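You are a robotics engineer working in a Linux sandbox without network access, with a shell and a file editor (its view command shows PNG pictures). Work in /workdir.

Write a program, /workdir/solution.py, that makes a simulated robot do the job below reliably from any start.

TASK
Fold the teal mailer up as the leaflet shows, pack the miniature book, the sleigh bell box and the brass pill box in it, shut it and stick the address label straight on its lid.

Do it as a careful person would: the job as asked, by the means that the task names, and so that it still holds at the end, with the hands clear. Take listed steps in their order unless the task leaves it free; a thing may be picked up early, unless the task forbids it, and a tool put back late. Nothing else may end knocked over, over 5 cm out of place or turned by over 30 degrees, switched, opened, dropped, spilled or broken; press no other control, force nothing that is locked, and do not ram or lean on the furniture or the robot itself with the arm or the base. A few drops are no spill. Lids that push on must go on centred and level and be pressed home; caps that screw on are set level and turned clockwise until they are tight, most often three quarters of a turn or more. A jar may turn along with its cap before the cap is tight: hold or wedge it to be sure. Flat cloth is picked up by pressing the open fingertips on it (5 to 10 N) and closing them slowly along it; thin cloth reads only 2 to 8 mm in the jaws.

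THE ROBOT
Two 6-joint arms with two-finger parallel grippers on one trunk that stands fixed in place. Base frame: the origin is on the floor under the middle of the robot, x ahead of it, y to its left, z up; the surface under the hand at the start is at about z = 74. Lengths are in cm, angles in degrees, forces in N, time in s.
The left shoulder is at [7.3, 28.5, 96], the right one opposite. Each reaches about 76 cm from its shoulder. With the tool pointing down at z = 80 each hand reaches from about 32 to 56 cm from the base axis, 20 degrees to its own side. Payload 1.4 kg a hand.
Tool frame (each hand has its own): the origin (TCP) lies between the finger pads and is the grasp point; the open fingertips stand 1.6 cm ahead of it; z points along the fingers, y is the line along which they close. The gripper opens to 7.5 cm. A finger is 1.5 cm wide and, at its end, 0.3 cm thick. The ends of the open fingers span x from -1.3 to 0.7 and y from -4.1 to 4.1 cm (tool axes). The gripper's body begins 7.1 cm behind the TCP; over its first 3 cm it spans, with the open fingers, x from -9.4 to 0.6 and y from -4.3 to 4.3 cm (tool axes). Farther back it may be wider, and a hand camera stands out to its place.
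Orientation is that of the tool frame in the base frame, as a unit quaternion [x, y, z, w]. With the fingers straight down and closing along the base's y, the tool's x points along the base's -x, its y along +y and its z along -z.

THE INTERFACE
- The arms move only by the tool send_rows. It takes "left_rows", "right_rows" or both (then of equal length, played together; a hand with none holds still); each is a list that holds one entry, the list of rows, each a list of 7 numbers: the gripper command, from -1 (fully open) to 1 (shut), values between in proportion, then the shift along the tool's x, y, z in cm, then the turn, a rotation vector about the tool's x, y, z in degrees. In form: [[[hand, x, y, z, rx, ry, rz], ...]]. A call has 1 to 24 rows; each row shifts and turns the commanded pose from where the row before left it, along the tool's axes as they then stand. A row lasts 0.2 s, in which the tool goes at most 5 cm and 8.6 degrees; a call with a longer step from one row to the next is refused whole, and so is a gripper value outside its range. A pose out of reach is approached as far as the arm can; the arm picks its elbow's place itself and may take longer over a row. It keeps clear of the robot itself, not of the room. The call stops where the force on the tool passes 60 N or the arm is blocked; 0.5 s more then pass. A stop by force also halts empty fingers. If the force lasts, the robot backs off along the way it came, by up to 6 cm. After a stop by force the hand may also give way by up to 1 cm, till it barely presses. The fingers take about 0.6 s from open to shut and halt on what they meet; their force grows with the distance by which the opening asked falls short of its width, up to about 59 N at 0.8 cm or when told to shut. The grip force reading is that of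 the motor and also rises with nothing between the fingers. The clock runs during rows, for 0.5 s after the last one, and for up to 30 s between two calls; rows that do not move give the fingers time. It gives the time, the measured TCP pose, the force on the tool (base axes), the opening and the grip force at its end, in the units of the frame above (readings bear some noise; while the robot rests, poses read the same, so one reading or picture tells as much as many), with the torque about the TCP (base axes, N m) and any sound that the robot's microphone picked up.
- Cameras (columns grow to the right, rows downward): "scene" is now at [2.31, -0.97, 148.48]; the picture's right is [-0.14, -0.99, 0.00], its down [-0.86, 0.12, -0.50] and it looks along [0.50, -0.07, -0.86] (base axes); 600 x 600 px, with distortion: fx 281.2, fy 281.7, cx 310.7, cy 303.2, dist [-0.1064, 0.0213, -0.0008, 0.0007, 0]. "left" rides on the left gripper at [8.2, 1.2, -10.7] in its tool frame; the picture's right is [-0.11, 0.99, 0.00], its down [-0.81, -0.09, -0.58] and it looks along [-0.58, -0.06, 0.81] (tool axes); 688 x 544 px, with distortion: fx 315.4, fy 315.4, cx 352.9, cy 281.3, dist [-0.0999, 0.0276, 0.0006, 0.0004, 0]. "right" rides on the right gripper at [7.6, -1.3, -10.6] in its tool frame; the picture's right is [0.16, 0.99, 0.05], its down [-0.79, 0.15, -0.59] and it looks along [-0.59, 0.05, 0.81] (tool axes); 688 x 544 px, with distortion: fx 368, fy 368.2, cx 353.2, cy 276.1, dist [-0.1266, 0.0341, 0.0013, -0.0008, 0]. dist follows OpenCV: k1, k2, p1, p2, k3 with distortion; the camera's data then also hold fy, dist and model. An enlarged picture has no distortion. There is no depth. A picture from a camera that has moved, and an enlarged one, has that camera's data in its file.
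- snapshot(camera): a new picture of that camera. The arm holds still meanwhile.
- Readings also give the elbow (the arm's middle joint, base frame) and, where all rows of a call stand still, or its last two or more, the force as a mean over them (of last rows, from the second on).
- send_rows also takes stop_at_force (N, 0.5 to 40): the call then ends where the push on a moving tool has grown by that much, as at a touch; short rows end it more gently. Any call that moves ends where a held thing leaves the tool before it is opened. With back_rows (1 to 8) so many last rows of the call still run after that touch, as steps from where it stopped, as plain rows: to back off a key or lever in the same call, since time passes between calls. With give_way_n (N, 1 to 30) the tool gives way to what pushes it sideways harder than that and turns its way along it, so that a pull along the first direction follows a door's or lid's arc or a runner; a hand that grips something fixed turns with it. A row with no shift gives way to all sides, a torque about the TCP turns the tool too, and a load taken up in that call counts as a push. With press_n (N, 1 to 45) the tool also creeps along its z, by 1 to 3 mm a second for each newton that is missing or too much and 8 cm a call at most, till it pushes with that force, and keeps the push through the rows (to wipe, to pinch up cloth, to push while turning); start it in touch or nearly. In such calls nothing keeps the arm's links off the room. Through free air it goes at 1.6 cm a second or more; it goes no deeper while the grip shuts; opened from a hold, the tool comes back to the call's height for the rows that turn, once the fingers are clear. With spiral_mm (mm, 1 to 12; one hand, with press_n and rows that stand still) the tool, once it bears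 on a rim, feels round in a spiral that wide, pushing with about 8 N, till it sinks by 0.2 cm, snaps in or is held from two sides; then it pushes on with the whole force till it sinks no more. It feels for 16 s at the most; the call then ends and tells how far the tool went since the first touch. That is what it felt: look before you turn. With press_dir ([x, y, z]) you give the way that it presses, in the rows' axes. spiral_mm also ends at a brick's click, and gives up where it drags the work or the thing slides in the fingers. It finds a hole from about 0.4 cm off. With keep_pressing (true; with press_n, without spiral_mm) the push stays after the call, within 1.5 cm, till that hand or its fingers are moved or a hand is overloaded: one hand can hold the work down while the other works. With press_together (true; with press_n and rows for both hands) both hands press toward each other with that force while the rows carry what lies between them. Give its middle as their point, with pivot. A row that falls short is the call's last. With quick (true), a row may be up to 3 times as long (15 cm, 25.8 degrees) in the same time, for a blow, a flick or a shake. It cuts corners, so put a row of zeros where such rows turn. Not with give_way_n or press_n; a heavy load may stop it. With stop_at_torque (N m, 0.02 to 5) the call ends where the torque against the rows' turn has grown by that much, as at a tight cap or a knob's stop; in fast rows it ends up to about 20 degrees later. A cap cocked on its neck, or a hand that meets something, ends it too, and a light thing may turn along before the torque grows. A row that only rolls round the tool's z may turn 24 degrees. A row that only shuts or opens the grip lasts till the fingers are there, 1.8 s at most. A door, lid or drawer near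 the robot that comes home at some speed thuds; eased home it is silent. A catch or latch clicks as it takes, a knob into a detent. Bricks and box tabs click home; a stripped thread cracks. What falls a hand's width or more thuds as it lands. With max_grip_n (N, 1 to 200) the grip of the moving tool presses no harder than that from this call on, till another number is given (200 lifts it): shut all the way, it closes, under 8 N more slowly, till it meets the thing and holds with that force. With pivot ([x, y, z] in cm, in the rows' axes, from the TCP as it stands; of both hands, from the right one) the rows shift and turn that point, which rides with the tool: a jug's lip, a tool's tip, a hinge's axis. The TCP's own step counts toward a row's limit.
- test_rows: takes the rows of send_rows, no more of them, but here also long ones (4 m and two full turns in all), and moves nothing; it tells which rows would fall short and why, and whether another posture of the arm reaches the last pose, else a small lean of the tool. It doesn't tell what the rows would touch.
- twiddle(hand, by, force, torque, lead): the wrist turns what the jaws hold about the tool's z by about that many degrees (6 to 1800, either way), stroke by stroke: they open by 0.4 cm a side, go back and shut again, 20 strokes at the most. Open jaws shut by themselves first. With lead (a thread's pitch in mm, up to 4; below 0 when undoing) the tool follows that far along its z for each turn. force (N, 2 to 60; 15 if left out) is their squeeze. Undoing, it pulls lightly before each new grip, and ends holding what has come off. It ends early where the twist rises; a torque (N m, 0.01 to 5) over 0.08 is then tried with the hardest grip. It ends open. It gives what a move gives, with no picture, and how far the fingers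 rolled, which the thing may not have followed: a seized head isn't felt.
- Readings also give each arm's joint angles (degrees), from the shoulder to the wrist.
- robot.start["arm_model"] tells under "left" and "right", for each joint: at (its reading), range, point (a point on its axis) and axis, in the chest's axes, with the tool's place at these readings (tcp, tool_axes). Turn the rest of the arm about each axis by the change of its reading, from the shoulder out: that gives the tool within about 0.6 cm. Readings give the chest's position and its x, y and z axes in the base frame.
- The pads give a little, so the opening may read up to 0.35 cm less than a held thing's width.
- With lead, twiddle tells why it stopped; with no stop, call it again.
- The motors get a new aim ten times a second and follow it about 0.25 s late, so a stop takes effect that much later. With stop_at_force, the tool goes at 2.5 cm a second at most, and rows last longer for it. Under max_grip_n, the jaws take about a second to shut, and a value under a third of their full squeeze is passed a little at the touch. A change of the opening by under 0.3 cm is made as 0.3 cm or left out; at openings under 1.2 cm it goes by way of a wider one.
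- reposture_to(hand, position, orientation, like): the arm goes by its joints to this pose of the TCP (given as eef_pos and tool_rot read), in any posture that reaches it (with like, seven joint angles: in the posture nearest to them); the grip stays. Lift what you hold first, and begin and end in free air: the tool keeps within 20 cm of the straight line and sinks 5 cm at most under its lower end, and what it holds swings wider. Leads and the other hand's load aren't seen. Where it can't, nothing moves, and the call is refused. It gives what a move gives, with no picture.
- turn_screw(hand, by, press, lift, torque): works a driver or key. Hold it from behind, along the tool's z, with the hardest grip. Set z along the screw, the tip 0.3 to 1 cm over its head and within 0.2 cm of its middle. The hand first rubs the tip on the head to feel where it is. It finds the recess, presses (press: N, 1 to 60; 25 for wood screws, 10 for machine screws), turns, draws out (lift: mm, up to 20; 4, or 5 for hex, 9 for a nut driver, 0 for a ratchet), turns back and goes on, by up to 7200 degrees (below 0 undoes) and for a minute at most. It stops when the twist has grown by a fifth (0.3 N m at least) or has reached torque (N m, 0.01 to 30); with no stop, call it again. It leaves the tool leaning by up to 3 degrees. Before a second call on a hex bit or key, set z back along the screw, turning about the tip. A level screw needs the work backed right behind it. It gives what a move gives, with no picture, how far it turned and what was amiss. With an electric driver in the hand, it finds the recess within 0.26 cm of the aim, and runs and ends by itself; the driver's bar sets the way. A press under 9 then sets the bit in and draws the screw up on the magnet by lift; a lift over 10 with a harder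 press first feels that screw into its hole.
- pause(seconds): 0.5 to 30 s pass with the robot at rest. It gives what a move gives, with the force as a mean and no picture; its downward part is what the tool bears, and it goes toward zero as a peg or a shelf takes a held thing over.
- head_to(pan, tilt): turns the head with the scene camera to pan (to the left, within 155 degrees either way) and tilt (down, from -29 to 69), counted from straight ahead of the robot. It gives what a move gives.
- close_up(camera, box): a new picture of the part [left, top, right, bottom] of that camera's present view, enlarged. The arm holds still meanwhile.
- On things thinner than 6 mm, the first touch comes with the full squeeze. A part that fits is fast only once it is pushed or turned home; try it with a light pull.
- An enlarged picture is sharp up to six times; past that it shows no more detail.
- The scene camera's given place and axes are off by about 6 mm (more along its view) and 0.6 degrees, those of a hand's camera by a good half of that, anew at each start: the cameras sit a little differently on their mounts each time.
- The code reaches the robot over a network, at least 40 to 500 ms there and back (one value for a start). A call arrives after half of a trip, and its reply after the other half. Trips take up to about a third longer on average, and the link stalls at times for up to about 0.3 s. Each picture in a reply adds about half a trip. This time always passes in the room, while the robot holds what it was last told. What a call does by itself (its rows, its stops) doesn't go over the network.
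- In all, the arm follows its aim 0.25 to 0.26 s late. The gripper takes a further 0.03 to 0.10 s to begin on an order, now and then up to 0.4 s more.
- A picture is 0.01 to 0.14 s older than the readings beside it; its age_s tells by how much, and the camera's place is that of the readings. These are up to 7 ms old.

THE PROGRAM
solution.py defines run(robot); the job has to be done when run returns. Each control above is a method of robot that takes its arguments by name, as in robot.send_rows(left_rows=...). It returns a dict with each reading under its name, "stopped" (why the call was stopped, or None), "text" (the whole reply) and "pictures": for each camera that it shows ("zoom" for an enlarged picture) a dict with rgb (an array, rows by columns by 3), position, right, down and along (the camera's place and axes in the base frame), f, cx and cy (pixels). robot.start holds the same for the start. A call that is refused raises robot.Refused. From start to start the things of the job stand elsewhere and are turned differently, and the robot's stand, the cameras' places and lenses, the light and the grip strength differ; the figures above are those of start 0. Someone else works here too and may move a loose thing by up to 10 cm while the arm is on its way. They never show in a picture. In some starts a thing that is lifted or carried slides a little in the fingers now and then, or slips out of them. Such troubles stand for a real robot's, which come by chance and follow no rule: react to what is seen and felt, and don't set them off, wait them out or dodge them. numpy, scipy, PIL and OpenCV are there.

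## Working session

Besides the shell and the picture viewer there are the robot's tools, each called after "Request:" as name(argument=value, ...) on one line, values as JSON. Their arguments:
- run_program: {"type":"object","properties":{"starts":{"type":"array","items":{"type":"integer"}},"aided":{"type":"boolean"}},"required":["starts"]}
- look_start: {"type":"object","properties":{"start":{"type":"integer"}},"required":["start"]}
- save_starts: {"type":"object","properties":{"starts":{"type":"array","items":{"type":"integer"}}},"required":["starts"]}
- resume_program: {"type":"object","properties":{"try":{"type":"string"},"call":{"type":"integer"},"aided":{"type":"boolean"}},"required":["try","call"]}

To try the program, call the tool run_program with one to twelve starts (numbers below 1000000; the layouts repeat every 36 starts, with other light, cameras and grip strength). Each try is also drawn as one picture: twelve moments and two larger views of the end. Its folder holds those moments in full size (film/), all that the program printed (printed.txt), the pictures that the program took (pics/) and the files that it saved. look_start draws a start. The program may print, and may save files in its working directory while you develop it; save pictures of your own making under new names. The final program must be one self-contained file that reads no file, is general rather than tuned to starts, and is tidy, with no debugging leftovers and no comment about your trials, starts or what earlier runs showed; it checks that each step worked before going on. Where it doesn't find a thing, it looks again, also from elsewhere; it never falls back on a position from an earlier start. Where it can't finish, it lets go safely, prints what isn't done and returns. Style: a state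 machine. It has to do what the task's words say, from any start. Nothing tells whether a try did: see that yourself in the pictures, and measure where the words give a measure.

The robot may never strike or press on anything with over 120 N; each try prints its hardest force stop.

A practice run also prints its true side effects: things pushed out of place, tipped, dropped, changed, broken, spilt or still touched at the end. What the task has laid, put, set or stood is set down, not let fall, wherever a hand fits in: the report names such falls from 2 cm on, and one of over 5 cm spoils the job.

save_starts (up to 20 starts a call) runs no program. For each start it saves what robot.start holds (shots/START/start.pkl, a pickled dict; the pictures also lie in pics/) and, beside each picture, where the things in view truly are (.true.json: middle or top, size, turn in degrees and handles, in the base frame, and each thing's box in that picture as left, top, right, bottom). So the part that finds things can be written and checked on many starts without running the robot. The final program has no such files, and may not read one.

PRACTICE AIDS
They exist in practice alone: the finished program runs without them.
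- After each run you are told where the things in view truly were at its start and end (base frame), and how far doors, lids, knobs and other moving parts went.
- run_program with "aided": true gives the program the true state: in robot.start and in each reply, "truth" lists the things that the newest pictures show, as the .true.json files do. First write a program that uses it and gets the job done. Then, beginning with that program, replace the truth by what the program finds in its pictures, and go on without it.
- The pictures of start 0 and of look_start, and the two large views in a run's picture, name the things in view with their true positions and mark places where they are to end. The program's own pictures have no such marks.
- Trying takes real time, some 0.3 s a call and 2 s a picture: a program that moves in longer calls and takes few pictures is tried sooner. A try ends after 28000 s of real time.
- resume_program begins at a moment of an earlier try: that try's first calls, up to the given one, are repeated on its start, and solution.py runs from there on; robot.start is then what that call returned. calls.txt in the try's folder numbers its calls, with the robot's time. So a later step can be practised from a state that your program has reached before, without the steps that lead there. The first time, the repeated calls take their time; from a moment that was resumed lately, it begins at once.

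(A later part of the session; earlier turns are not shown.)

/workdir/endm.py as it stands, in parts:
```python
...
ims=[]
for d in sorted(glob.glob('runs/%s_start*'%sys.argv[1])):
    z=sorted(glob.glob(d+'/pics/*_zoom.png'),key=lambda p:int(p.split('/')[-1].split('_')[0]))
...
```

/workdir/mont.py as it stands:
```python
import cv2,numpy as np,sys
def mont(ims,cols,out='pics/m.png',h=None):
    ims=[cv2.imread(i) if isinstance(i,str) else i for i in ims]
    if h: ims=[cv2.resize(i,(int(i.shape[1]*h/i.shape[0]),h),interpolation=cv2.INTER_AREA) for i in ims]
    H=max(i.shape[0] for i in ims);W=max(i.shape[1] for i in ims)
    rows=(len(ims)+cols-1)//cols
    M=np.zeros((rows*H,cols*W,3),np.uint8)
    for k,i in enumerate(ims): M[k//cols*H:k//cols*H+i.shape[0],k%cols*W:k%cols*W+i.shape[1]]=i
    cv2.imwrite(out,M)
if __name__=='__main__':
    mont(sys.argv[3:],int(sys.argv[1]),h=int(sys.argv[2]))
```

View /workdir/pics/m.png

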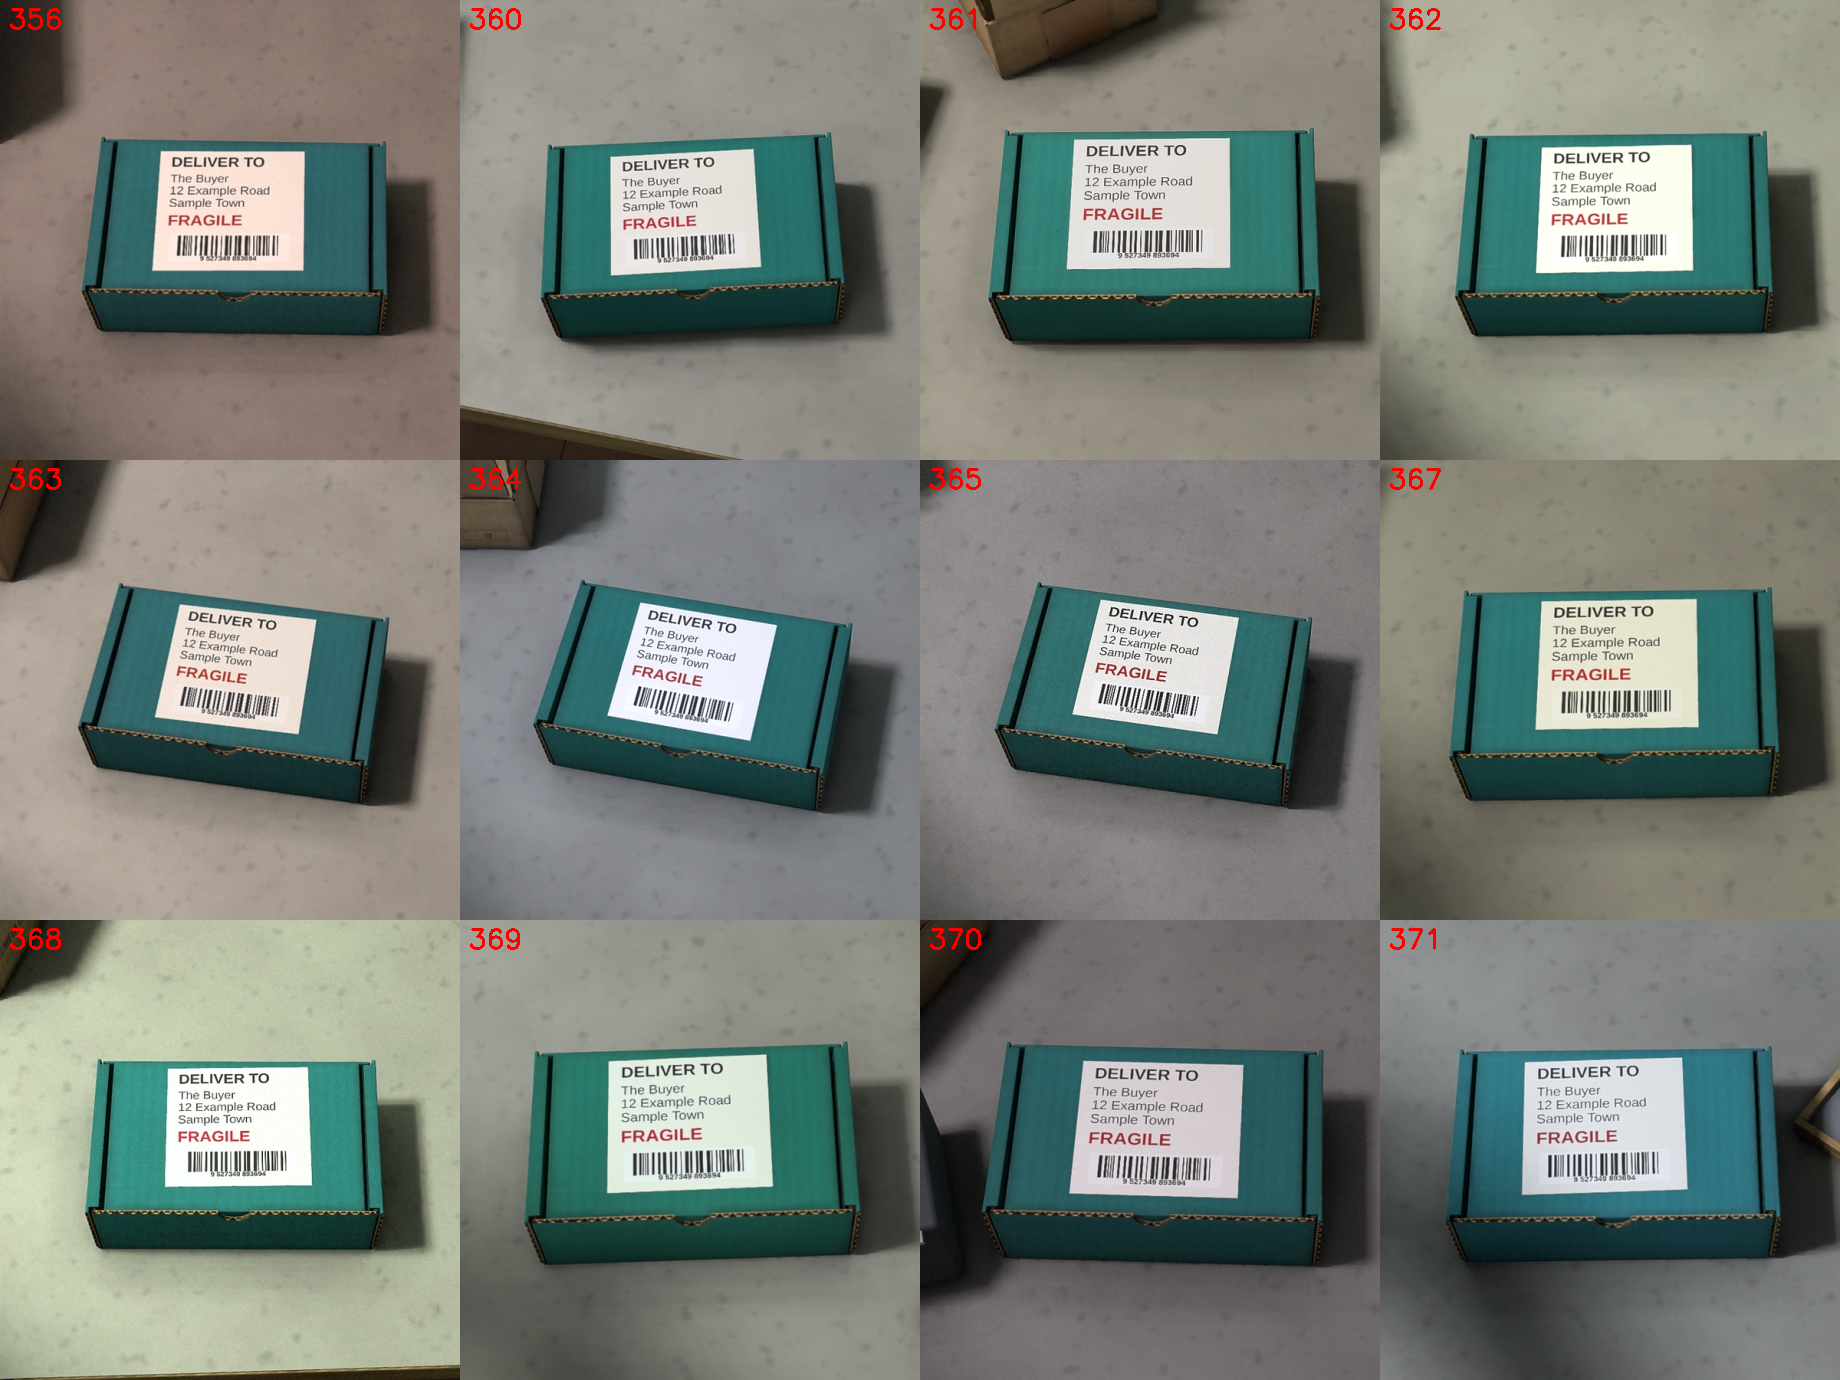

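```bash
cd /workdir && cat zs.py; sed -n 1,200p src/k_main.py; head -5 runs/137_start369/calls.txt; ls runs/137_start369/pics/*_zoom.png | wc -l
```

```text
import sys,glob,os
from mont import mont
run,a,b,n=sys.argv[1],int(sys.argv[2]),int(sys.argv[3]),int(sys.argv[4])
kinds=sys.argv[5].split(',') if len(sys.argv)>5 else ['zoom']
fs=sorted((int(os.path.basename(f).split('_')[0]),f) for k in kinds for f in glob.glob(f'runs/{run}/pics/*_{k}.png'))
fs=[x for x in fs if a<=x[0]<=b]
import numpy as np,cv2
if len(fs)>n: fs=[fs[int(round(i))] for i in np.linspace(0,len(fs)-1,n)]
cols=6 if len(fs)>16 else 4 if len(fs)>6 else 3 if len(fs)>4 else 2
h=1500//cols
ims=[]
for k,f in fs:
    i=cv2.imread(f); s=h/max(i.shape[:2]); i=cv2.resize(i,None,fx=s,fy=s,interpolation=cv2.INTER_AREA)
    cv2.putText(i,str(k),(4,18),0,0.6,(0,255,255),2); ims.append(i)
mont(ims,cols)


# ---- The state machine -----------------------------------------------------------------------------------------------

# A state's action, which tells whether its check passed, and the state to go back to if not (None: itself).
State = namedtuple("State", "action fallback", defaults=(None,))
ATTEMPTS = 8


class Job(Labelling):
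    """The state machine: each state that passes its check leads to the next one."""

    def __init__(self, robot):
        super().__init__(robot)
        self.troubles = Trouble, robot.Refused, ValueError, cv2.error

    def states(self):
        return {
            "find the blank": State(self.find_blank),
            "survey the table": State(self.survey),
            "calibrate the left arm": State(partial(self.calibrate, -1)),
            "calibrate the right arm": State(partial(self.calibrate, 1)),
            "lay the blank ready": State(self.place_blank),
            "lift the lid's wing": State(self.lift_wing, "lay the blank ready"),
            "crease the front wall": State(self.crease_front, "lay the blank ready"),
            "raise the front wall": State(self.raise_front, "lay the blank ready"),
            "make room for the back wall": State(self.clear_back),
            "raise the back wall": State(self.raise_back, "lay the blank ready"),
            "fold the right ears in": State(partial(self.fold_ears, 1)),
            "make room for the left ears": State(self.clear_ears),
            "fold the left ears in": State(partial(self.fold_ears, -1), "make room for the left ears"),
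            "make room for the right side": State(partial(self.slide_box, (-3, 10), ROOM_FOR_FLAP)),
            "bend the right side up": State(partial(self.raise_flap, 1), "fold the right ears in"),
            "roll the right side over": State(self.first_side, "fold the left ears in"),
            "set the left ears again": State(partial(self.fold_ears, -1)),
            "make room for the left side": State(partial(self.slide_box, (-10, 3), flipped(ROOM_FOR_FLAP))),
            "bend the left side up": State(partial(self.raise_flap, -1), "set the left ears again"),
            "check the right side": State(partial(self.look_at_side, 1), "make room for the right side"),
            "roll the left side over": State(self.second_side, "make room for the left side"),
            "make room for packing": State(partial(self.slide_box, (-7, 4), ROOM_FOR_PACKING + ROOM_FOR_LID)),
            "pack the pill box": State(partial(self.pack, PILL_BOX, 0)),
            "pack the sleigh bell box": State(partial(self.pack, BELL_BOX, -1)),
            "pack the book": State(partial(self.pack, BOOK, 1)),
            "clear the way for the wings": State(self.clear_sides),
            "make room for the lid": State(partial(self.slide_box, (-8, 5), ROOM_FOR_LID)),
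            "fold the right wing": State(partial(self.fold_wing, 1)),
            "fold the left wing": State(partial(self.fold_wing, -1)),
            "fold the tuck flap": State(self.fold_tuck),
            "lower the lid": State(self.lower_lid),
            "shut the lid": State(self.close_lid),
            "turn the box to the label": State(self.face_label),
            "peel the label": State(self.peel_label),
            "lay the label on the lid": State(self.lay_label, "peel the label"),
            "press the label down straight": State(self.press_label),
        }

    def let_go(self):
        """Sets down what a hand carries, frees both hands and takes them to rest."""
        for arm in sorted(self.arms.values(), key=lambda arm: -arm.push[2]):
            T, opening = arm.pose(), np.clip(arm.opening + 1.5, 4, OPEN) if arm.opening > 0.02 else None
            if arm.grip == 0 and arm.opening > 3:
                T = pose(p=(self.table + 0.8 - apply(T, TIP)[2]) * Z) @ T
                with suppress(*self.troubles):
                    self.rig.move({arm: [T]}, 3, stop_at_force=12)
                T = arm.pose()
            with suppress(*self.troubles):
                if T[2, 3] < self.table + 24:
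                    clear = pose(p=2 * Z - 6 * T[:3, 2]) @ T
                    self.rig.move({arm: [T, *[Station(T, opening)] * 3, clear]}, 4, max_grip_n=200)
            for _ in range(2):
                with suppress(*self.troubles):
                    self.rest(arm)
                    break
                with suppress(*self.troubles):
                    self.rig.move({arm: [pose(p=2 * Z - 8 * arm.side * Y) @ arm.pose()]}, 5, stop_at_force=15)

    def run(self, name=None, stop=None):
        states = self.states()
        names, failures = list(states), dict.fromkeys(states, 0)
        name = name or names[0]
        while name and name != stop:
            self.attempt = min(failures[name], 3)
            log('STATE', name, self.attempt or '')
            try:
                passed = states[name].action()
                if not passed:
                    print(f"The check failed after trying to {name}")
            except self.troubles as trouble:
                log('TROUBLE', [f'{f.name}:{f.lineno}' for f in traceback.extract_tb(trouble.__traceback__)][1:], trouble)
                print(f"Trouble trying to {name}: {trouble}")
                self.let_go()
                passed = False
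            failures[name] += not passed
            later = names[names.index(name) + 1:]
            if failures[name] >= ATTEMPTS:
                self.let_go()
                print("Not done: " + ", ".join([name, *later]))
                return
            if passed and not any(map(failures.get, later)):
                self.rig.cramped = 0
            name = next(iter(later), None) if passed else states[name].fallback or name
            self.checkpoint(name)
1 3.6 s send_rows
2 4.7 s reposture_to
3 5.7 s reposture_to
4 7.2 s head_to
5 7.6 s snapshot
93
```

```bash
cd /workdir && python3 zs.py 137_start369 430 690 24
```

```text
(no output)
```

View /workdir/pics/m.png

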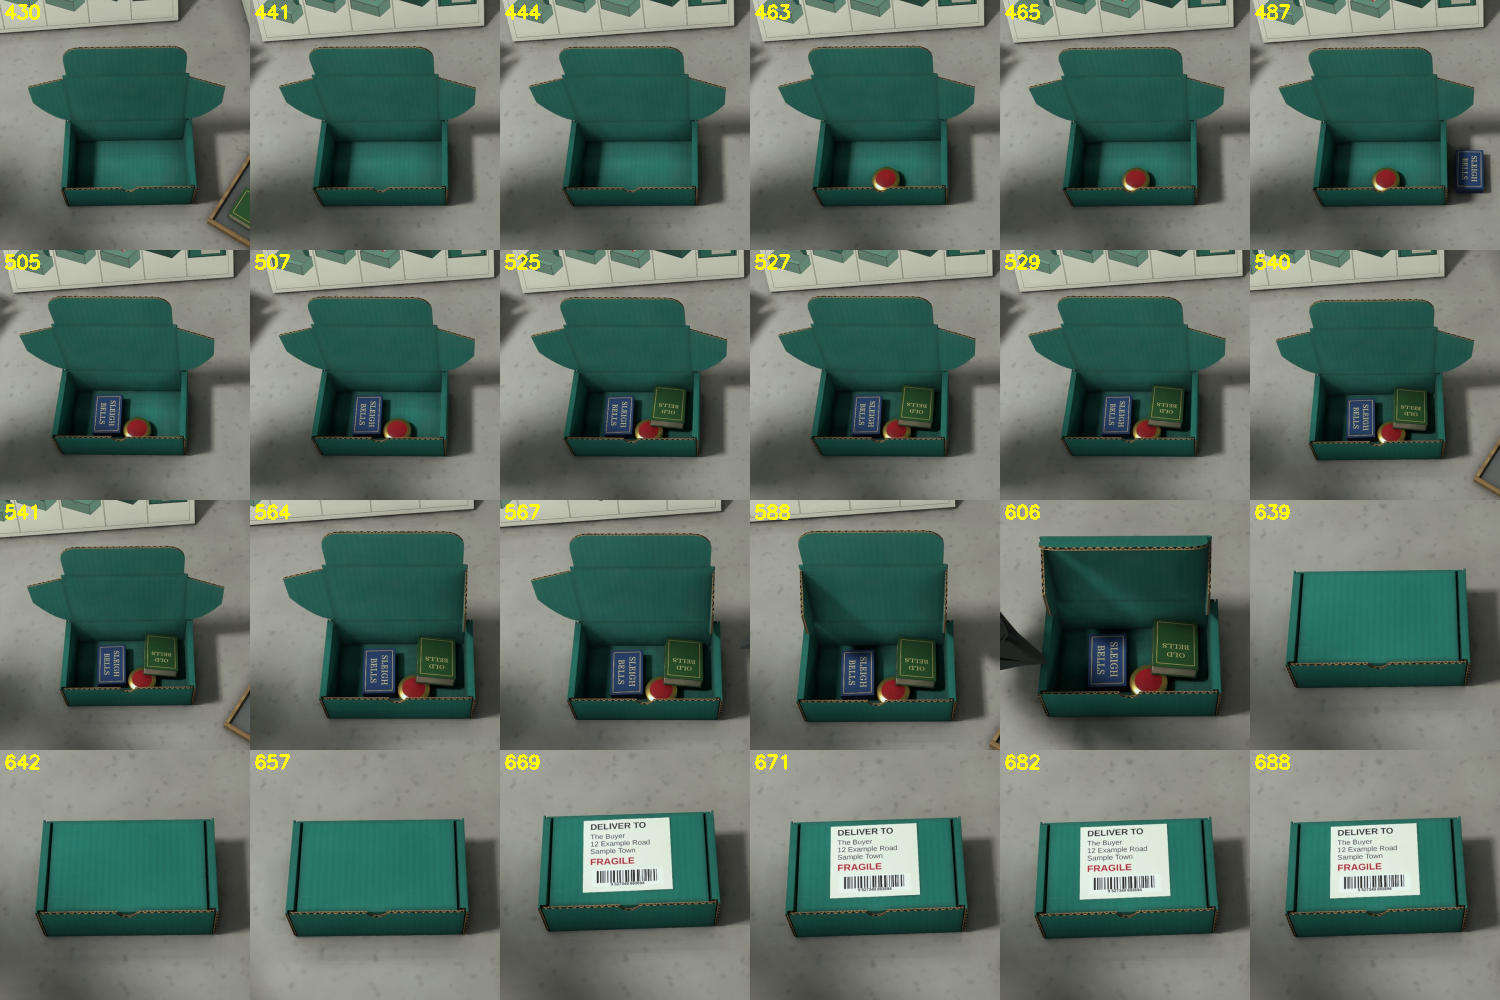

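```bash
cd /workdir && cat > insm.py <<'E'
import glob,sys,cv2,numpy as np
from mont import mont
ims=[]
for d in sorted(glob.glob('runs/%s_start*'%sys.argv[1])):
    z=sorted(glob.glob(d+'/pics/*_zoom.png'),key=lambda p:int(p.split('/')[-1].split('_')[0]))
    pick=z[-1]
    for f in z[::-1]:
        im=cv2.imread(f); hsv=cv2.cvtColor(im,cv2.COLOR_BGR2HSV)
        m=(hsv[...,0]>70)&(hsv[...,0]<105)&(hsv[...,1]>110)
        rows=np.where(m.sum(1)>im.shape[1]*.2)[0]
        if len(rows) and (rows[-1]-rows[0])>0.6*im.shape[0]: pick=f;break
    im=cv2.imread(pick); im=cv2.resize(im,(460,460),interpolation=cv2.INTER_AREA)
    im=cv2.convertScaleAbs(im,alpha=1.4)
    cv2.putText(im,d.split('start')[1]+' '+pick.split('/')[-1][:3],(8,28),0,0.9,(0,0,255),2)
    ims.append(im)
mont(ims,4)
E
python3 insm.py 137
```

```text
(no output)
```

View /workdir/pics/m.png

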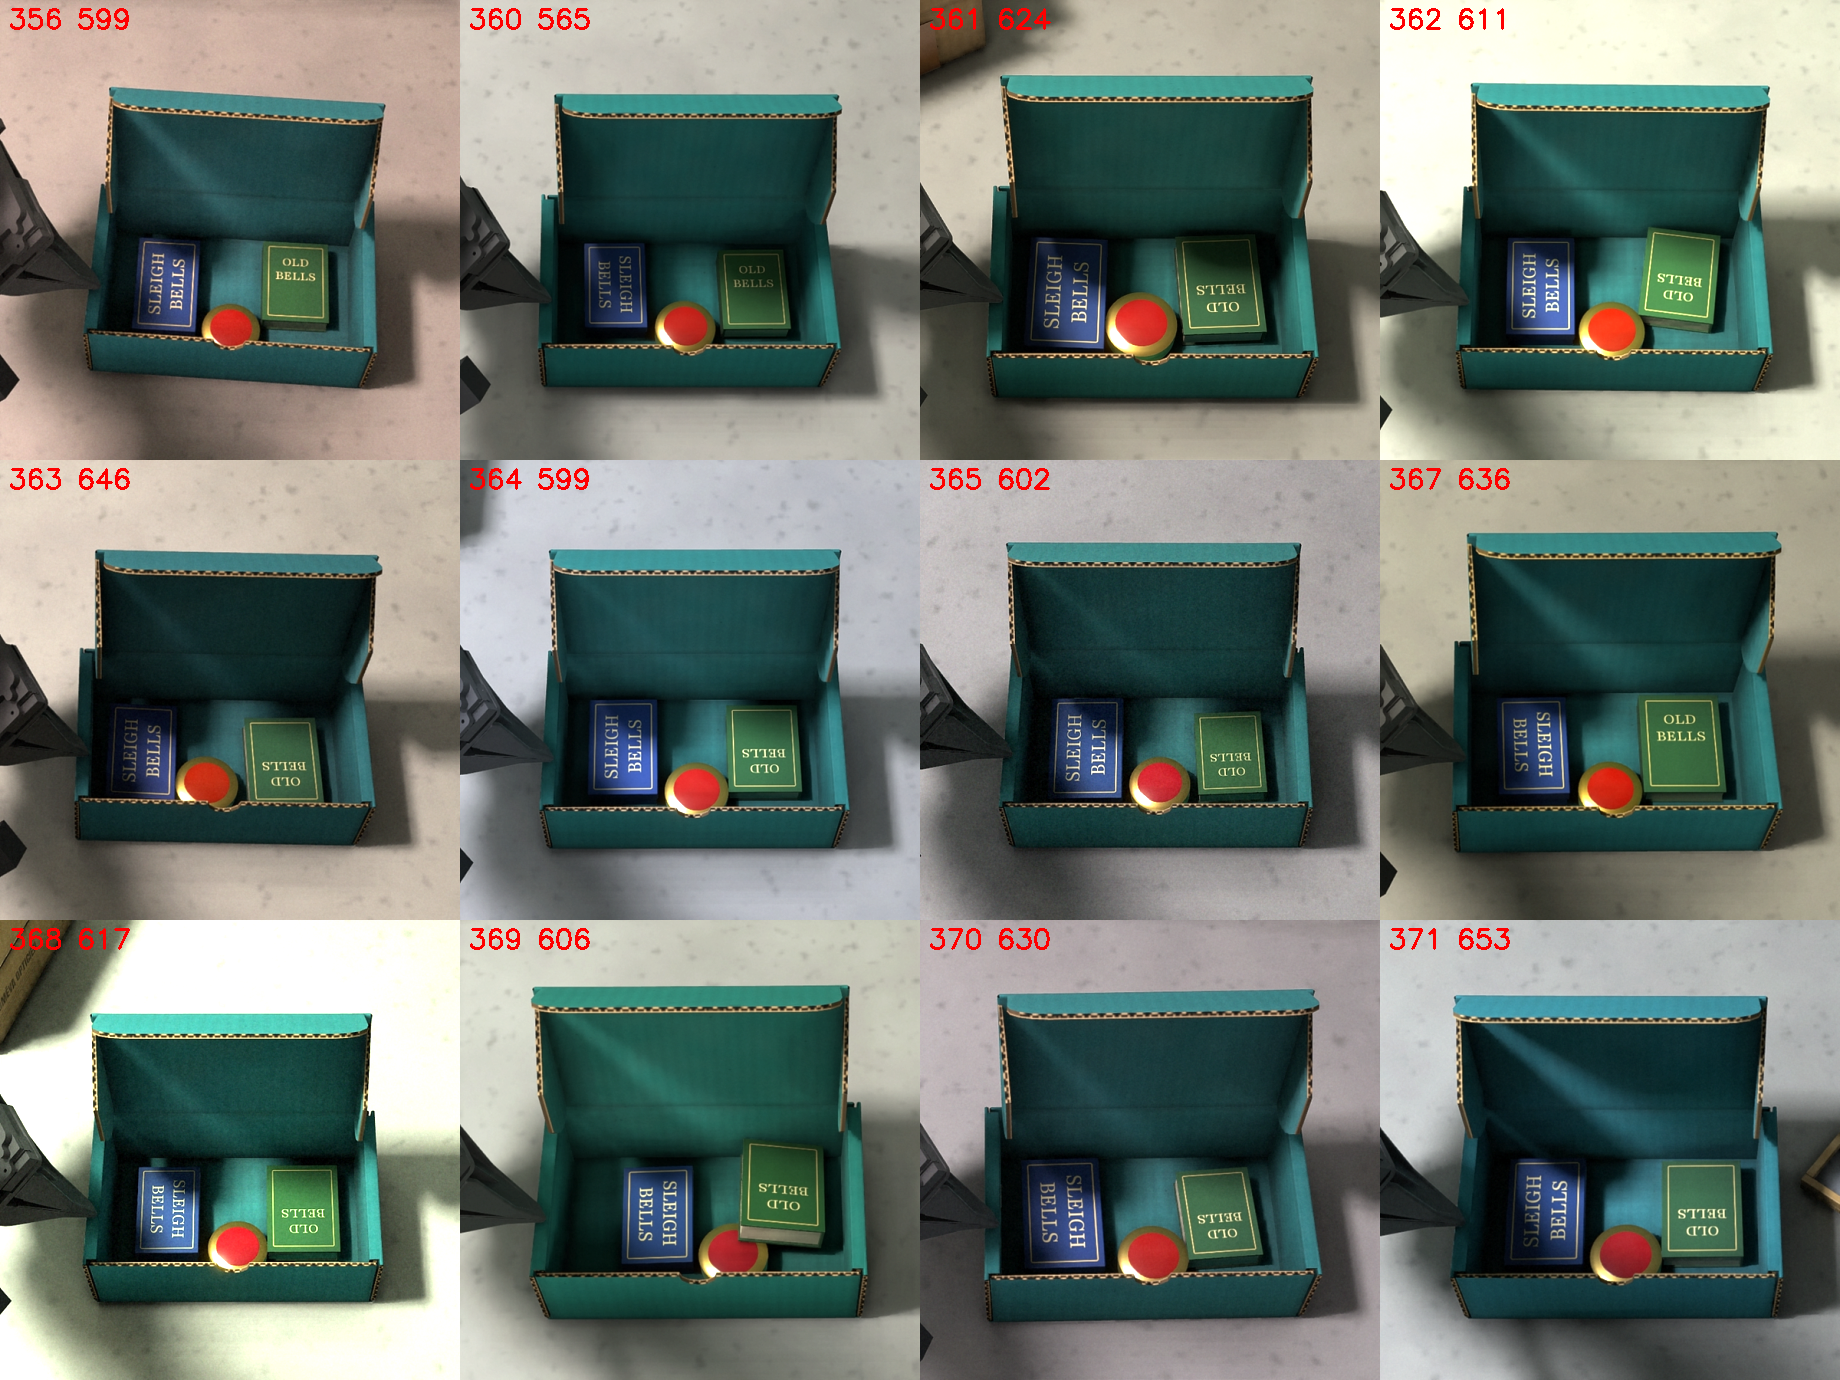

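Request:
run_program(starts=[372,373,374,375,376,377,378,379,380,381,382,383], aided=false)

```text
start 372: the program ran to its end; ended at 1237 s after 601 calls; force stops 0; side effects: none; picture: runs/138_start372/film.png
truly, at the start (base frame, cm): teal mailer middle [45.2, -8.8, 73.9], turned -98.0 degrees; miniature book middle [43.6, -44.8, 75.2], turned 108.0 degrees; teal mailer inside top [45.6, -8.9, 74.1], turned -98.0 degrees; sleigh bell box middle [57.1, -44.1, 75.3], turned -65.0 degrees; brass pill box middle [50.8, -44.3, 75.2], turned 73.0 degrees; address label middle [53.9, 27.0, 81.3], turned -119.0 degrees; label feeder middle [57.2, 25.2, 77.5], turned -119.0 degrees; order tray middle [50.8, -45.1, 74.3], turned -87.0 degrees; teal mailer left inner wall middle [48.2, 10.9, 73.9], turned to 0.0 degrees (shut 90.0, open 0.0); teal mailer left front ear middle [38.2, 4.5, 73.9], turned to -0.0 degrees (shut 90.0, open 0.0); teal mailer left wall top middle [47.7, 7.5, 73.9], turned to 0.0 degrees (shut 90.0, open 0.0); teal mailer right inner wall middle [42.3, -28.5, 73.9], turned to 0.0 degrees (shut 90.0, open 0.0); teal mailer left outer wall middle [47.1, 4.0, 73.9], turned to -0.0 degrees (shut 90.0, open 0.0)
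truly, at the end (base frame, cm): teal mailer middle [44.6, 5.7, 73.9], turned -98.0 degrees; address label middle [45.1, 5.6, 80.2], turned -98.0 degrees; order tray middle [50.9, -45.0, 74.4], turned -88.0 degrees; teal mailer left wall top middle [45.9, 15.2, 80.2], turned to 89.9 degrees (shut 90.0, open 0.0); teal mailer left front ear middle [42.6, 15.6, 77.0], turned to 89.8 degrees (shut 90.0, open 0.0); teal mailer left outer wall middle [46.0, 15.5, 77.1], turned to 89.6 degrees (shut 90.0, open 0.0)
truly, parts that move: teal mailer left inner wall turns from 90 (shut) to 0 (open) degrees: 0 at the start, -0.2 to 115.8 on the way, 89.4 at the end; teal mailer left front ear turns from 90 (shut) to 0 (open) degrees: -0 at the start, -2.9 to 166.1 on the way, 89.8 at the end; teal mailer left wall top turns from 90 (shut) to 0 (open) degrees: 0 at the start, -1.3 to 90.2 on the way, 89.9 at the end; teal mailer right inner wall turns from 90 (shut) to 0 (open) degrees: 0 at the start, 0 to 116.9 on the way, 90 at the end; teal mailer left outer wall turns from 90 (shut) to 0 (open) degrees: -0 at the start, -12.2 to 90.5 on the way, 89.6 at the end; teal mailer right wall top turns from 90 (shut) to 0 (open) degrees: 0 at the start, 0 to 90.6 on the way, 89.3 at the end; teal mailer right front ear turns from 90 (shut) to 0 (open) degrees: -0 at the start, -2.9 to 165.3 on the way, 89.8 at the end; teal mailer right outer wall turns from 90 (shut) to 0 (open) degrees: -0 at the start, -0 to 90.7 on the way, 89.6 at the end

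start 373: the program ran to its end; ended at 1530 s after 646 calls; force stops 0; side effects: none; picture: runs/138_start373/film.png
truly, at the start (base frame, cm): teal mailer middle [36.5, 8.8, 73.3], turned -85.0 degrees; miniature book middle [36.8, -25.8, 74.6], turned 109.0 degrees; teal mailer inside top [36.9, 8.8, 73.5], turned -85.0 degrees; sleigh bell box middle [44.4, -36.8, 74.8], turned -153.0 degrees; brass pill box middle [42.9, -31.0, 74.6], turned 117.0 degrees; teal mailer right inner wall middle [38.3, -11.0, 73.3], turned to 0.0 degrees (shut 90.0, open 0.0); teal mailer right wall top middle [38.0, -7.6, 73.3], turned to 0.0 degrees (shut 90.0, open 0.0); teal mailer front wall middle [27.5, 8.0, 73.3], turned to 0.0 degrees (shut 90.0, open 0.0); teal mailer right outer wall middle [37.7, -4.1, 73.3], turned to -0.0 degrees (shut 90.0, open 0.0); teal mailer left front ear middle [26.5, 20.1, 73.3], turned to -0.0 degrees (shut 90.0, open 0.0); teal mailer right front ear middle [28.7, -4.1, 73.3], turned to -0.0 degrees (shut 90.0, open 0.0); order tray middle [41.4, -31.4, 73.8], turned -156.0 degrees; teal mailer left outer wall middle [35.3, 21.7, 73.3], turned to -0.0 degrees (shut 90.0, open 0.0); teal mailer back wall middle [45.5, 9.6, 73.3], turned to -0.0 degrees (shut 90.0, open 0.0); teal mailer left wall top middle [35.0, 25.2, 73.3], turned to 0.0 degrees (shut 90.0, open 0.0); teal mailer right back ear middle [46.5, -2.5, 73.3], turned to 0.0 degrees (shut 90.0, open 0.0)
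truly, at the end (base frame, cm): teal mailer middle [41.6, 6.2, 73.3], turned -87.0 degrees; address label middle [41.5, 6.6, 79.6], turned -86.0 degrees; label feeder middle [29.3, 47.7, 76.9], turned -94.0 degrees; mailing carton left flap middle [47.1, 44.7, 82.5], turned to 7.0 degrees (shut -90.0, open 60.0); mailing carton back flap middle [52.9, 53.6, 83.0], turned to 4.0 degrees (shut -90.0, open 60.0); order tray middle [41.4, -31.2, 73.8], turned -156.0 degrees; mailing carton front flap middle [57.4, 41.5, 83.0], turned to 6.0 degrees (shut -90.0, open 60.0); mailing carton middle [55.2, 47.6, 76.3], turned 20.0 degrees; teal mailer left wall top middle [41.1, 15.7, 79.6], turned to 91.7 degrees (shut 90.0, open 0.0); mailing carton right flap middle [63.1, 50.6, 82.5], turned to 5.0 degrees (shut -90.0, open 60.0); teal mailer left front ear middle [37.8, 15.5, 76.4], turned to 89.9 degrees (shut 90.0, open 0.0); teal mailer left outer wall middle [41.1, 16.1, 76.5], turned to 89.6 degrees (shut 90.0, open 0.0); teal mailer left inner wall middle [41.1, 15.3, 76.5], turned to 87.7 degrees (shut 90.0, open 0.0); teal mailer left lid wing middle [41.2, 14.8, 77.1], turned to 93.4 degrees (shut 90.0, open 0.0)
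truly, parts that move: teal mailer right inner wall turns from 90 (shut) to 0 (open) degrees: 0 at the start, 0 to 107.3 on the way, 96.2 at the end; teal mailer right wall top turns from 90 (shut) to 0 (open) degrees: 0 at the start, 0 to 97.9 on the way, 83.1 at the end; teal mailer front wall turns from 90 (shut) to 0 (open) degrees: 0 at the start, 0 to 135.7 on the way, 89.4 at the end; teal mailer right outer wall turns from 90 (shut) to 0 (open) degrees: -0 at the start, -0.7 to 90.5 on the way, 89.6 at the end; teal mailer left front ear turns from 90 (shut) to 0 (open) degrees: -0 at the start, -2.5 to 164.9 on the way, 89.9 at the end; teal mailer right front ear turns from 90 (shut) to 0 (open) degrees: -0 at the start, -2.5 to 157.7 on the way, 89.5 at the end; teal mailer left outer wall turns from 90 (shut) to 0 (open) degrees: -0 at the start, -2.2 to 90.6 on the way, 89.6 at the end; teal mailer back wall turns from 90 (shut) to 0 (open) degrees: -0 at the start, -0 to 91.2 on the way, 90.8 at the end

start 374: the program ran to its end; ended at 1614 s after 648 calls; force stops 0; side effects: none; picture: runs/138_start374/film.png
truly, at the start (base frame, cm): teal mailer middle [34.9, 10.5, 75.0], turned -55.0 degrees; miniature book middle [58.0, -19.3, 76.3], turned 13.0 degrees; teal mailer inside top [35.2, 10.7, 75.1], turned -55.0 degrees; sleigh bell box middle [45.9, -25.0, 76.4], turned -29.0 degrees; brass pill box middle [52.5, -21.9, 76.3], turned -21.0 degrees; address label middle [34.0, 52.7, 82.3], turned -112.0 degrees; teal mailer front wall middle [27.4, 5.3, 75.0], turned to 0.0 degrees (shut 90.0, open 0.0); teal mailer left outer wall middle [27.4, 21.1, 75.0], turned to -0.0 degrees (shut 90.0, open 0.0); teal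 mailer left front ear middle [20.6, 15.3, 75.0], turned to -0.0 degrees (shut 90.0, open 0.0); teal mailer back wall middle [42.3, 15.6, 75.0], turned to -0.0 degrees (shut 90.0, open 0.0); teal mailer left wall top middle [25.5, 24.0, 75.0], turned to 0.0 degrees (shut 90.0, open 0.0); teal mailer left back ear middle [35.3, 25.5, 75.0], turned to 0.0 degrees (shut 90.0, open 0.0); teal mailer left inner wall middle [23.5, 26.8, 75.0], turned to 0.0 degrees (shut 90.0, open 0.0); teal mailer right outer wall middle [42.3, -0.2, 75.0], turned to -0.0 degrees (shut 90.0, open 0.0); teal mailer right front ear middle [34.4, -4.6, 75.0], turned to -0.0 degrees (shut 90.0, open 0.0); teal mailer right back ear middle [49.1, 5.6, 75.0], turned to 0.0 degrees (shut 90.0, open 0.0)
truly, at the end (base frame, cm): teal mailer middle [41.9, 5.4, 75.0], turned -92.0 degrees; address label middle [42.5, 5.8, 81.2], turned -92.0 degrees; label feeder middle [37.5, 51.3, 78.6], turned -112.0 degrees; mailing carton back flap middle [55.0, 48.8, 84.6], turned to 4.0 degrees (shut -90.0, open 60.0); mailing carton left flap middle [59.7, 39.3, 84.2], turned to 7.0 degrees (shut -90.0, open 60.0); mailing carton right flap middle [62.8, 56.0, 84.2], turned to 5.0 degrees (shut -90.0, open 60.0); teal mailer left wall top middle [42.3, 14.9, 81.3], turned to 88.4 degrees (shut 90.0, open 0.0); teal mailer left front ear middle [39.0, 15.0, 78.0], turned to 89.5 degrees (shut 90.0, open 0.0); mailing carton middle [61.3, 47.7, 77.9], turned 80.0 degrees; teal mailer left outer wall middle [42.3, 15.2, 78.2], turned to 89.6 degrees (shut 90.0, open 0.0); teal mailer left inner wall middle [42.3, 14.5, 78.2], turned to 91.0 degrees (shut 90.0, open 0.0); mailing carton front flap middle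 [67.7, 46.5, 84.6], turned to 6.0 degrees (shut -90.0, open 60.0); teal mailer left lid wing middle [42.4, 13.8, 78.7], turned to 95.4 degrees (shut 90.0, open 0.0); order tray middle [51.6, -21.9, 75.4], turned 115.0 degrees
truly, parts that move: teal mailer front wall turns from 90 (shut) to 0 (open) degrees: 0 at the start, 0 to 134.9 on the way, 89.4 at the end; teal mailer left outer wall turns from 90 (shut) to 0 (open) degrees: -0 at the start, -6.7 to 90.6 on the way, 89.6 at the end; teal mailer left front ear turns from 90 (shut) to 0 (open) degrees: -0 at the start, -1.3 to 163.6 on the way, 89.5 at the end; teal mailer back wall turns from 90 (shut) to 0 (open) degrees: -0 at the start, -0 to 91.2 on the way, 90.8 at the end; teal mailer left wall top turns from 90 (shut) to 0 (open) degrees: 0 at the start, 0 to 88.9 on the way, 88.4 at the end; teal mailer left back ear turns from 90 (shut) to 0 (open) degrees: 0 at the start, -5.6 to 167 on the way, 89.5 at the end; teal mailer left inner wall turns from 90 (shut) to 0 (open) degrees: 0 at the start, 0 to 115 on the way, 91 at the end; teal mailer right outer wall turns from 90 (shut) to 0 (open) degrees: -0 at the start, -0.2 to 90.5 on the way, 89.6 at the end

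start 375: the program ran to its end; ended at 1238 s after 598 calls; force stops 0; side effects: none; picture: runs/138_start375/film.png
truly, at the start (base frame, cm): teal mailer middle [42.3, 0.6, 74.4], turned -102.0 degrees; miniature book middle [30.2, -32.8, 75.7], turned 15.0 degrees; teal mailer inside top [42.7, 0.6, 74.5], turned -102.0 degrees; sleigh bell box middle [31.5, -45.4, 75.8], turned -6.0 degrees; brass pill box middle [34.5, -39.5, 75.7], turned -63.0 degrees; address label middle [44.6, 35.9, 81.7], turned -89.0 degrees; label feeder middle [48.3, 35.9, 78.0], turned -89.0 degrees; order tray middle [32.0, -39.6, 74.9], turned -169.0 degrees; teal mailer right inner wall middle [38.1, -18.8, 74.4], turned to 0.0 degrees (shut 90.0, open 0.0); teal mailer right wall top middle [38.8, -15.5, 74.4], turned to 0.0 degrees (shut 90.0, open 0.0); teal mailer right front ear middle [31.0, -9.3, 74.4], turned to -0.0 degrees (shut 90.0, open 0.0); teal mailer right outer wall middle [39.6, -12.1, 74.4], turned to -0.0 degrees (shut 90.0, open 0.0); teal mailer left inner wall middle [46.5, 20.1, 74.4], turned to 0.0 degrees (shut 90.0, open 0.0); teal mailer left front ear middle [36.2, 14.4, 74.4], turned to -0.0 degrees (shut 90.0, open 0.0); teal mailer left wall top middle [45.8, 16.8, 74.4], turned to 0.0 degrees (shut 90.0, open 0.0); mailing carton left flap middle [62.1, 33.3, 83.6], turned to 7.0 degrees (shut -90.0, open 60.0)
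truly, at the end (base frame, cm): teal mailer middle [43.9, 7.5, 74.4], turned -88.0 degrees; address label middle [44.1, 7.6, 80.7], turned -88.0 degrees; order tray middle [31.9, -39.6, 74.9], turned -169.0 degrees; label feeder middle [48.3, 35.9, 78.0], turned -89.0 degrees; teal mailer left wall top middle [43.6, 17.0, 80.7], turned to 90.3 degrees (shut 90.0, open 0.0); teal mailer left front ear middle [40.3, 16.9, 77.4], turned to 89.8 degrees (shut 90.0, open 0.0); mailing carton left flap middle [62.1, 33.3, 83.6], turned to 7.0 degrees (shut -90.0, open 60.0); teal mailer left outer wall middle [43.6, 17.3, 77.6], turned to 89.6 degrees (shut 90.0, open 0.0); teal mailer left inner wall middle [43.6, 16.6, 77.6], turned to 89.0 degrees (shut 90.0, open 0.0); teal mailer left lid wing middle [43.8, 16.2, 78.1], turned to 90.9 degrees (shut 90.0, open 0.0)
truly, parts that move: teal mailer right inner wall turns from 90 (shut) to 0 (open) degrees: 0 at the start, 0 to 101.2 on the way, 88.9 at the end; teal mailer right wall top turns from 90 (shut) to 0 (open) degrees: 0 at the start, 0 to 97.8 on the way, 90.4 at the end; teal mailer right front ear turns from 90 (shut) to 0 (open) degrees: -0 at the start, -2.3 to 163.4 on the way, 89.7 at the end; teal mailer right outer wall turns from 90 (shut) to 0 (open) degrees: -0 at the start, -0.3 to 91 on the way, 89.6 at the end; teal mailer left inner wall turns from 90 (shut) to 0 (open) degrees: 0 at the start, 0 to 107.3 on the way, 89 at the end; teal mailer left front ear turns from 90 (shut) to 0 (open) degrees: -0 at the start, -2.3 to 167.2 on the way, 89.8 at the end; teal mailer left wall top turns from 90 (shut) to 0 (open) degrees: 0 at the start, 0 to 98.5 on the way, 90.3 at the end; mailing carton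 left flap turns from -90 (shut) to 60 (open) degrees: 7 at the start, 7 to 7 on the way, 7 at the end

start 376: the program ran to its end; ended at 1764 s after 789 calls; force stops 0; side effects: none; picture: runs/138_start376/film.png
truly, at the start (base frame, cm): teal mailer middle [33.3, -5.9, 73.8], turned -167.0 degrees; miniature book middle [37.0, -50.3, 75.0], turned -17.0 degrees; teal mailer inside top [33.4, -6.3, 74.0], turned -167.0 degrees; sleigh bell box middle [25.4, -40.6, 75.3], turned -125.0 degrees; brass pill box middle [31.3, -43.8, 75.1], turned -141.0 degrees; address label middle [29.8, 24.7, 81.2], turned -68.0 degrees; teal mailer right outer wall middle [20.6, -8.9, 73.8], turned to -0.0 degrees (shut 90.0, open 0.0); teal mailer right front ear middle [19.4, 0.0, 73.8], turned to -0.0 degrees (shut 90.0, open 0.0); teal mailer front wall middle [31.2, 2.8, 73.8], turned to 0.0 degrees (shut 90.0, open 0.0); teal mailer right wall top middle [17.2, -9.7, 73.8], turned to -0.0 degrees (shut 90.0, open 0.0); teal mailer right back ear middle [23.5, -17.4, 73.8], turned to 0.0 degrees (shut 90.0, open 0.0); teal mailer back wall middle [35.3, -14.8, 73.8], turned to -0.0 degrees (shut 90.0, open 0.0); teal mailer right inner wall middle [13.9, -10.5, 73.8], turned to -0.0 degrees (shut 90.0, open 0.0); teal mailer right lid wing middle [26.7, -26.0, 73.8], turned to 0.0 degrees (shut 90.0, open 0.0); teal mailer left outer wall middle [45.9, -3.0, 73.8], turned to -0.0 degrees (shut 90.0, open 0.0); teal mailer left front ear middle [43.0, 5.5, 73.8], turned to -0.0 degrees (shut 90.0, open 0.0)
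truly, at the end (base frame, cm): teal mailer middle [41.3, 6.7, 73.8], turned -91.0 degrees; address label middle [41.5, 6.7, 80.1], turned -91.0 degrees; order tray middle [31.1, -45.4, 74.3], turned -124.0 degrees; label feeder middle [33.3, 26.0, 77.4], turned -68.0 degrees; mailing carton front flap middle [57.9, 30.4, 83.4], turned to 6.0 degrees (shut -90.0, open 60.0); teal mailer left wall top middle [41.5, 16.2, 80.1], turned to 89.0 degrees (shut 90.0, open 0.0); teal mailer left front ear middle [38.2, 16.3, 76.9], turned to 89.8 degrees (shut 90.0, open 0.0); teal mailer left outer wall middle [41.5, 16.6, 77.0], turned to 89.6 degrees (shut 90.0, open 0.0); teal mailer left inner wall middle [41.5, 15.9, 77.1], turned to 90.3 degrees (shut 90.0, open 0.0); teal mailer left lid wing middle [41.5, 15.3, 77.6], turned to 93.1 degrees (shut 90.0, open 0.0)
truly, parts that move: teal mailer right outer wall turns from 90 (shut) to 0 (open) degrees: -0 at the start, -0.3 to 90.8 on the way, 89.6 at the end; teal mailer right front ear turns from 90 (shut) to 0 (open) degrees: -0 at the start, -1.6 to 166.6 on the way, 90 at the end; teal mailer front wall turns from 90 (shut) to 0 (open) degrees: 0 at the start, 0 to 135.1 on the way, 89.6 at the end; teal mailer right wall top turns from 90 (shut) to 0 (open) degrees: -0 at the start, -0 to 90.7 on the way, 89.8 at the end; teal mailer right back ear turns from 90 (shut) to 0 (open) degrees: 0 at the start, -3.9 to 162.1 on the way, 89.5 at the end; teal mailer back wall turns from 90 (shut) to 0 (open) degrees: -0 at the start, -0.3 to 91.2 on the way, 90.8 at the end; teal mailer right inner wall turns from 90 (shut) to 0 (open) degrees: -0 at the start, -0 to 110.1 on the way, 89.5 at the end; teal mailer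 right lid wing turns from 90 (shut) to 0 (open) degrees: 0 at the start, -12.6 to 165.3 on the way, 94.2 at the end
The check failed after trying to press the label down straight
The check failed after trying to press the label down straight
The check failed after trying to press the label down straight
The check failed after trying to press the label down straight
The check failed after trying to press the label down straight
The check failed after trying to press the label down straight
The check failed after trying to press the label down straight
The check failed after trying to press the label down straight
Not done: press the label down straight

start 377: the program ran to its end; ended at 1455 s after 651 calls; force stops 0; side effects: none; picture: runs/138_start377/film.png
truly, at the start (base frame, cm): teal mailer middle [43.6, 1.6, 73.9], turned -71.0 degrees; miniature book middle [38.2, -32.5, 75.2], turned -31.0 degrees; teal mailer inside top [44.0, 1.7, 74.0], turned -71.0 degrees; sleigh bell box middle [50.9, -37.4, 75.3], turned -132.0 degrees; brass pill box middle [45.0, -32.9, 75.1], turned -150.0 degrees; address label middle [30.4, 40.3, 81.2], turned -85.0 degrees; label feeder middle [34.1, 40.6, 77.5], turned -85.0 degrees; teal mailer right front ear middle [39.1, -12.7, 73.9], turned to -0.0 degrees (shut 90.0, open 0.0); mailing carton front flap middle [59.0, 38.2, 83.5], turned to 6.0 degrees (shut -90.0, open 60.0); order tray middle [43.7, -35.4, 74.3], turned -105.0 degrees; teal mailer right inner wall middle [50.1, -17.2, 73.9], turned to 0.0 degrees (shut 90.0, open 0.0); teal mailer right wall top middle [49.0, -14.0, 73.9], turned to 0.0 degrees (shut 90.0, open 0.0); teal mailer right outer wall middle [47.9, -10.7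, 73.9], turned to -0.0 degrees (shut 90.0, open 0.0); mailing carton left flap middle [62.9, 48.2, 83.1], turned to 7.0 degrees (shut -90.0, open 60.0); teal mailer front wall middle [35.1, -1.3, 73.9], turned to 0.0 degrees (shut 90.0, open 0.0); teal mailer left inner wall middle [37.2, 20.4, 73.9], turned to 0.0 degrees (shut 90.0, open 0.0)
truly, at the end (base frame, cm): teal mailer middle [42.4, 5.3, 73.9], turned -89.0 degrees; address label middle [42.3, 5.4, 80.1], turned -88.0 degrees; label feeder middle [34.1, 40.5, 77.5], turned -85.0 degrees; order tray middle [43.6, -35.4, 74.3], turned -105.0 degrees; mailing carton front flap middle [59.0, 38.2, 83.5], turned to 6.0 degrees (shut -90.0, open 60.0); mailing carton left flap middle [62.9, 48.2, 83.1], turned to 7.0 degrees (shut -90.0, open 60.0); teal mailer left wall top middle [42.2, 14.8, 80.2], turned to 89.7 degrees (shut 90.0, open 0.0); teal mailer left front ear middle [38.9, 14.7, 76.9], turned to 90.0 degrees (shut 90.0, open 0.0); teal mailer left outer wall middle [42.2, 15.1, 77.1], turned to 89.6 degrees (shut 90.0, open 0.0); teal mailer left inner wall middle [42.3, 14.4, 77.1], turned to 89.6 degrees (shut 90.0, open 0.0); teal mailer left lid wing middle [42.4, 13.9, 77.6], turned to 92.3 degrees (shut 90.0, open 0.0)
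truly, parts that move: teal mailer right front ear turns from 90 (shut) to 0 (open) degrees: -0 at the start, -3.5 to 163.4 on the way, 89.8 at the end; mailing carton front flap turns from -90 (shut) to 60 (open) degrees: 6 at the start, 6 to 6 on the way, 6 at the end; teal mailer right inner wall turns from 90 (shut) to 0 (open) degrees: 0 at the start, 0 to 116.3 on the way, 93.2 at the end; teal mailer right wall top turns from 90 (shut) to 0 (open) degrees: 0 at the start, 0 to 87.5 on the way, 86.1 at the end; teal mailer right outer wall turns from 90 (shut) to 0 (open) degrees: -0 at the start, -0.7 to 90.6 on the way, 89.6 at the end; mailing carton left flap turns from -90 (shut) to 60 (open) degrees: 7 at the start, 7 to 7 on the way, 7 at the end; teal mailer front wall turns from 90 (shut) to 0 (open) degrees: 0 at the start, 0 to 136.3 on the way, 89.4 at the end; teal mailer left inner wall turns from 90 (shut) to 0 (open) degrees: 0 at the start, 0 to 108.3 on the way, 89.6 at the end
The check failed after trying to pack the pill box
Trouble trying to pack the pill box: the pill box is not in the fingers

start 378: the program ran to its end; ended at 1360 s after 622 calls; force stops 0; side effects: none; picture: runs/138_start378/film.png
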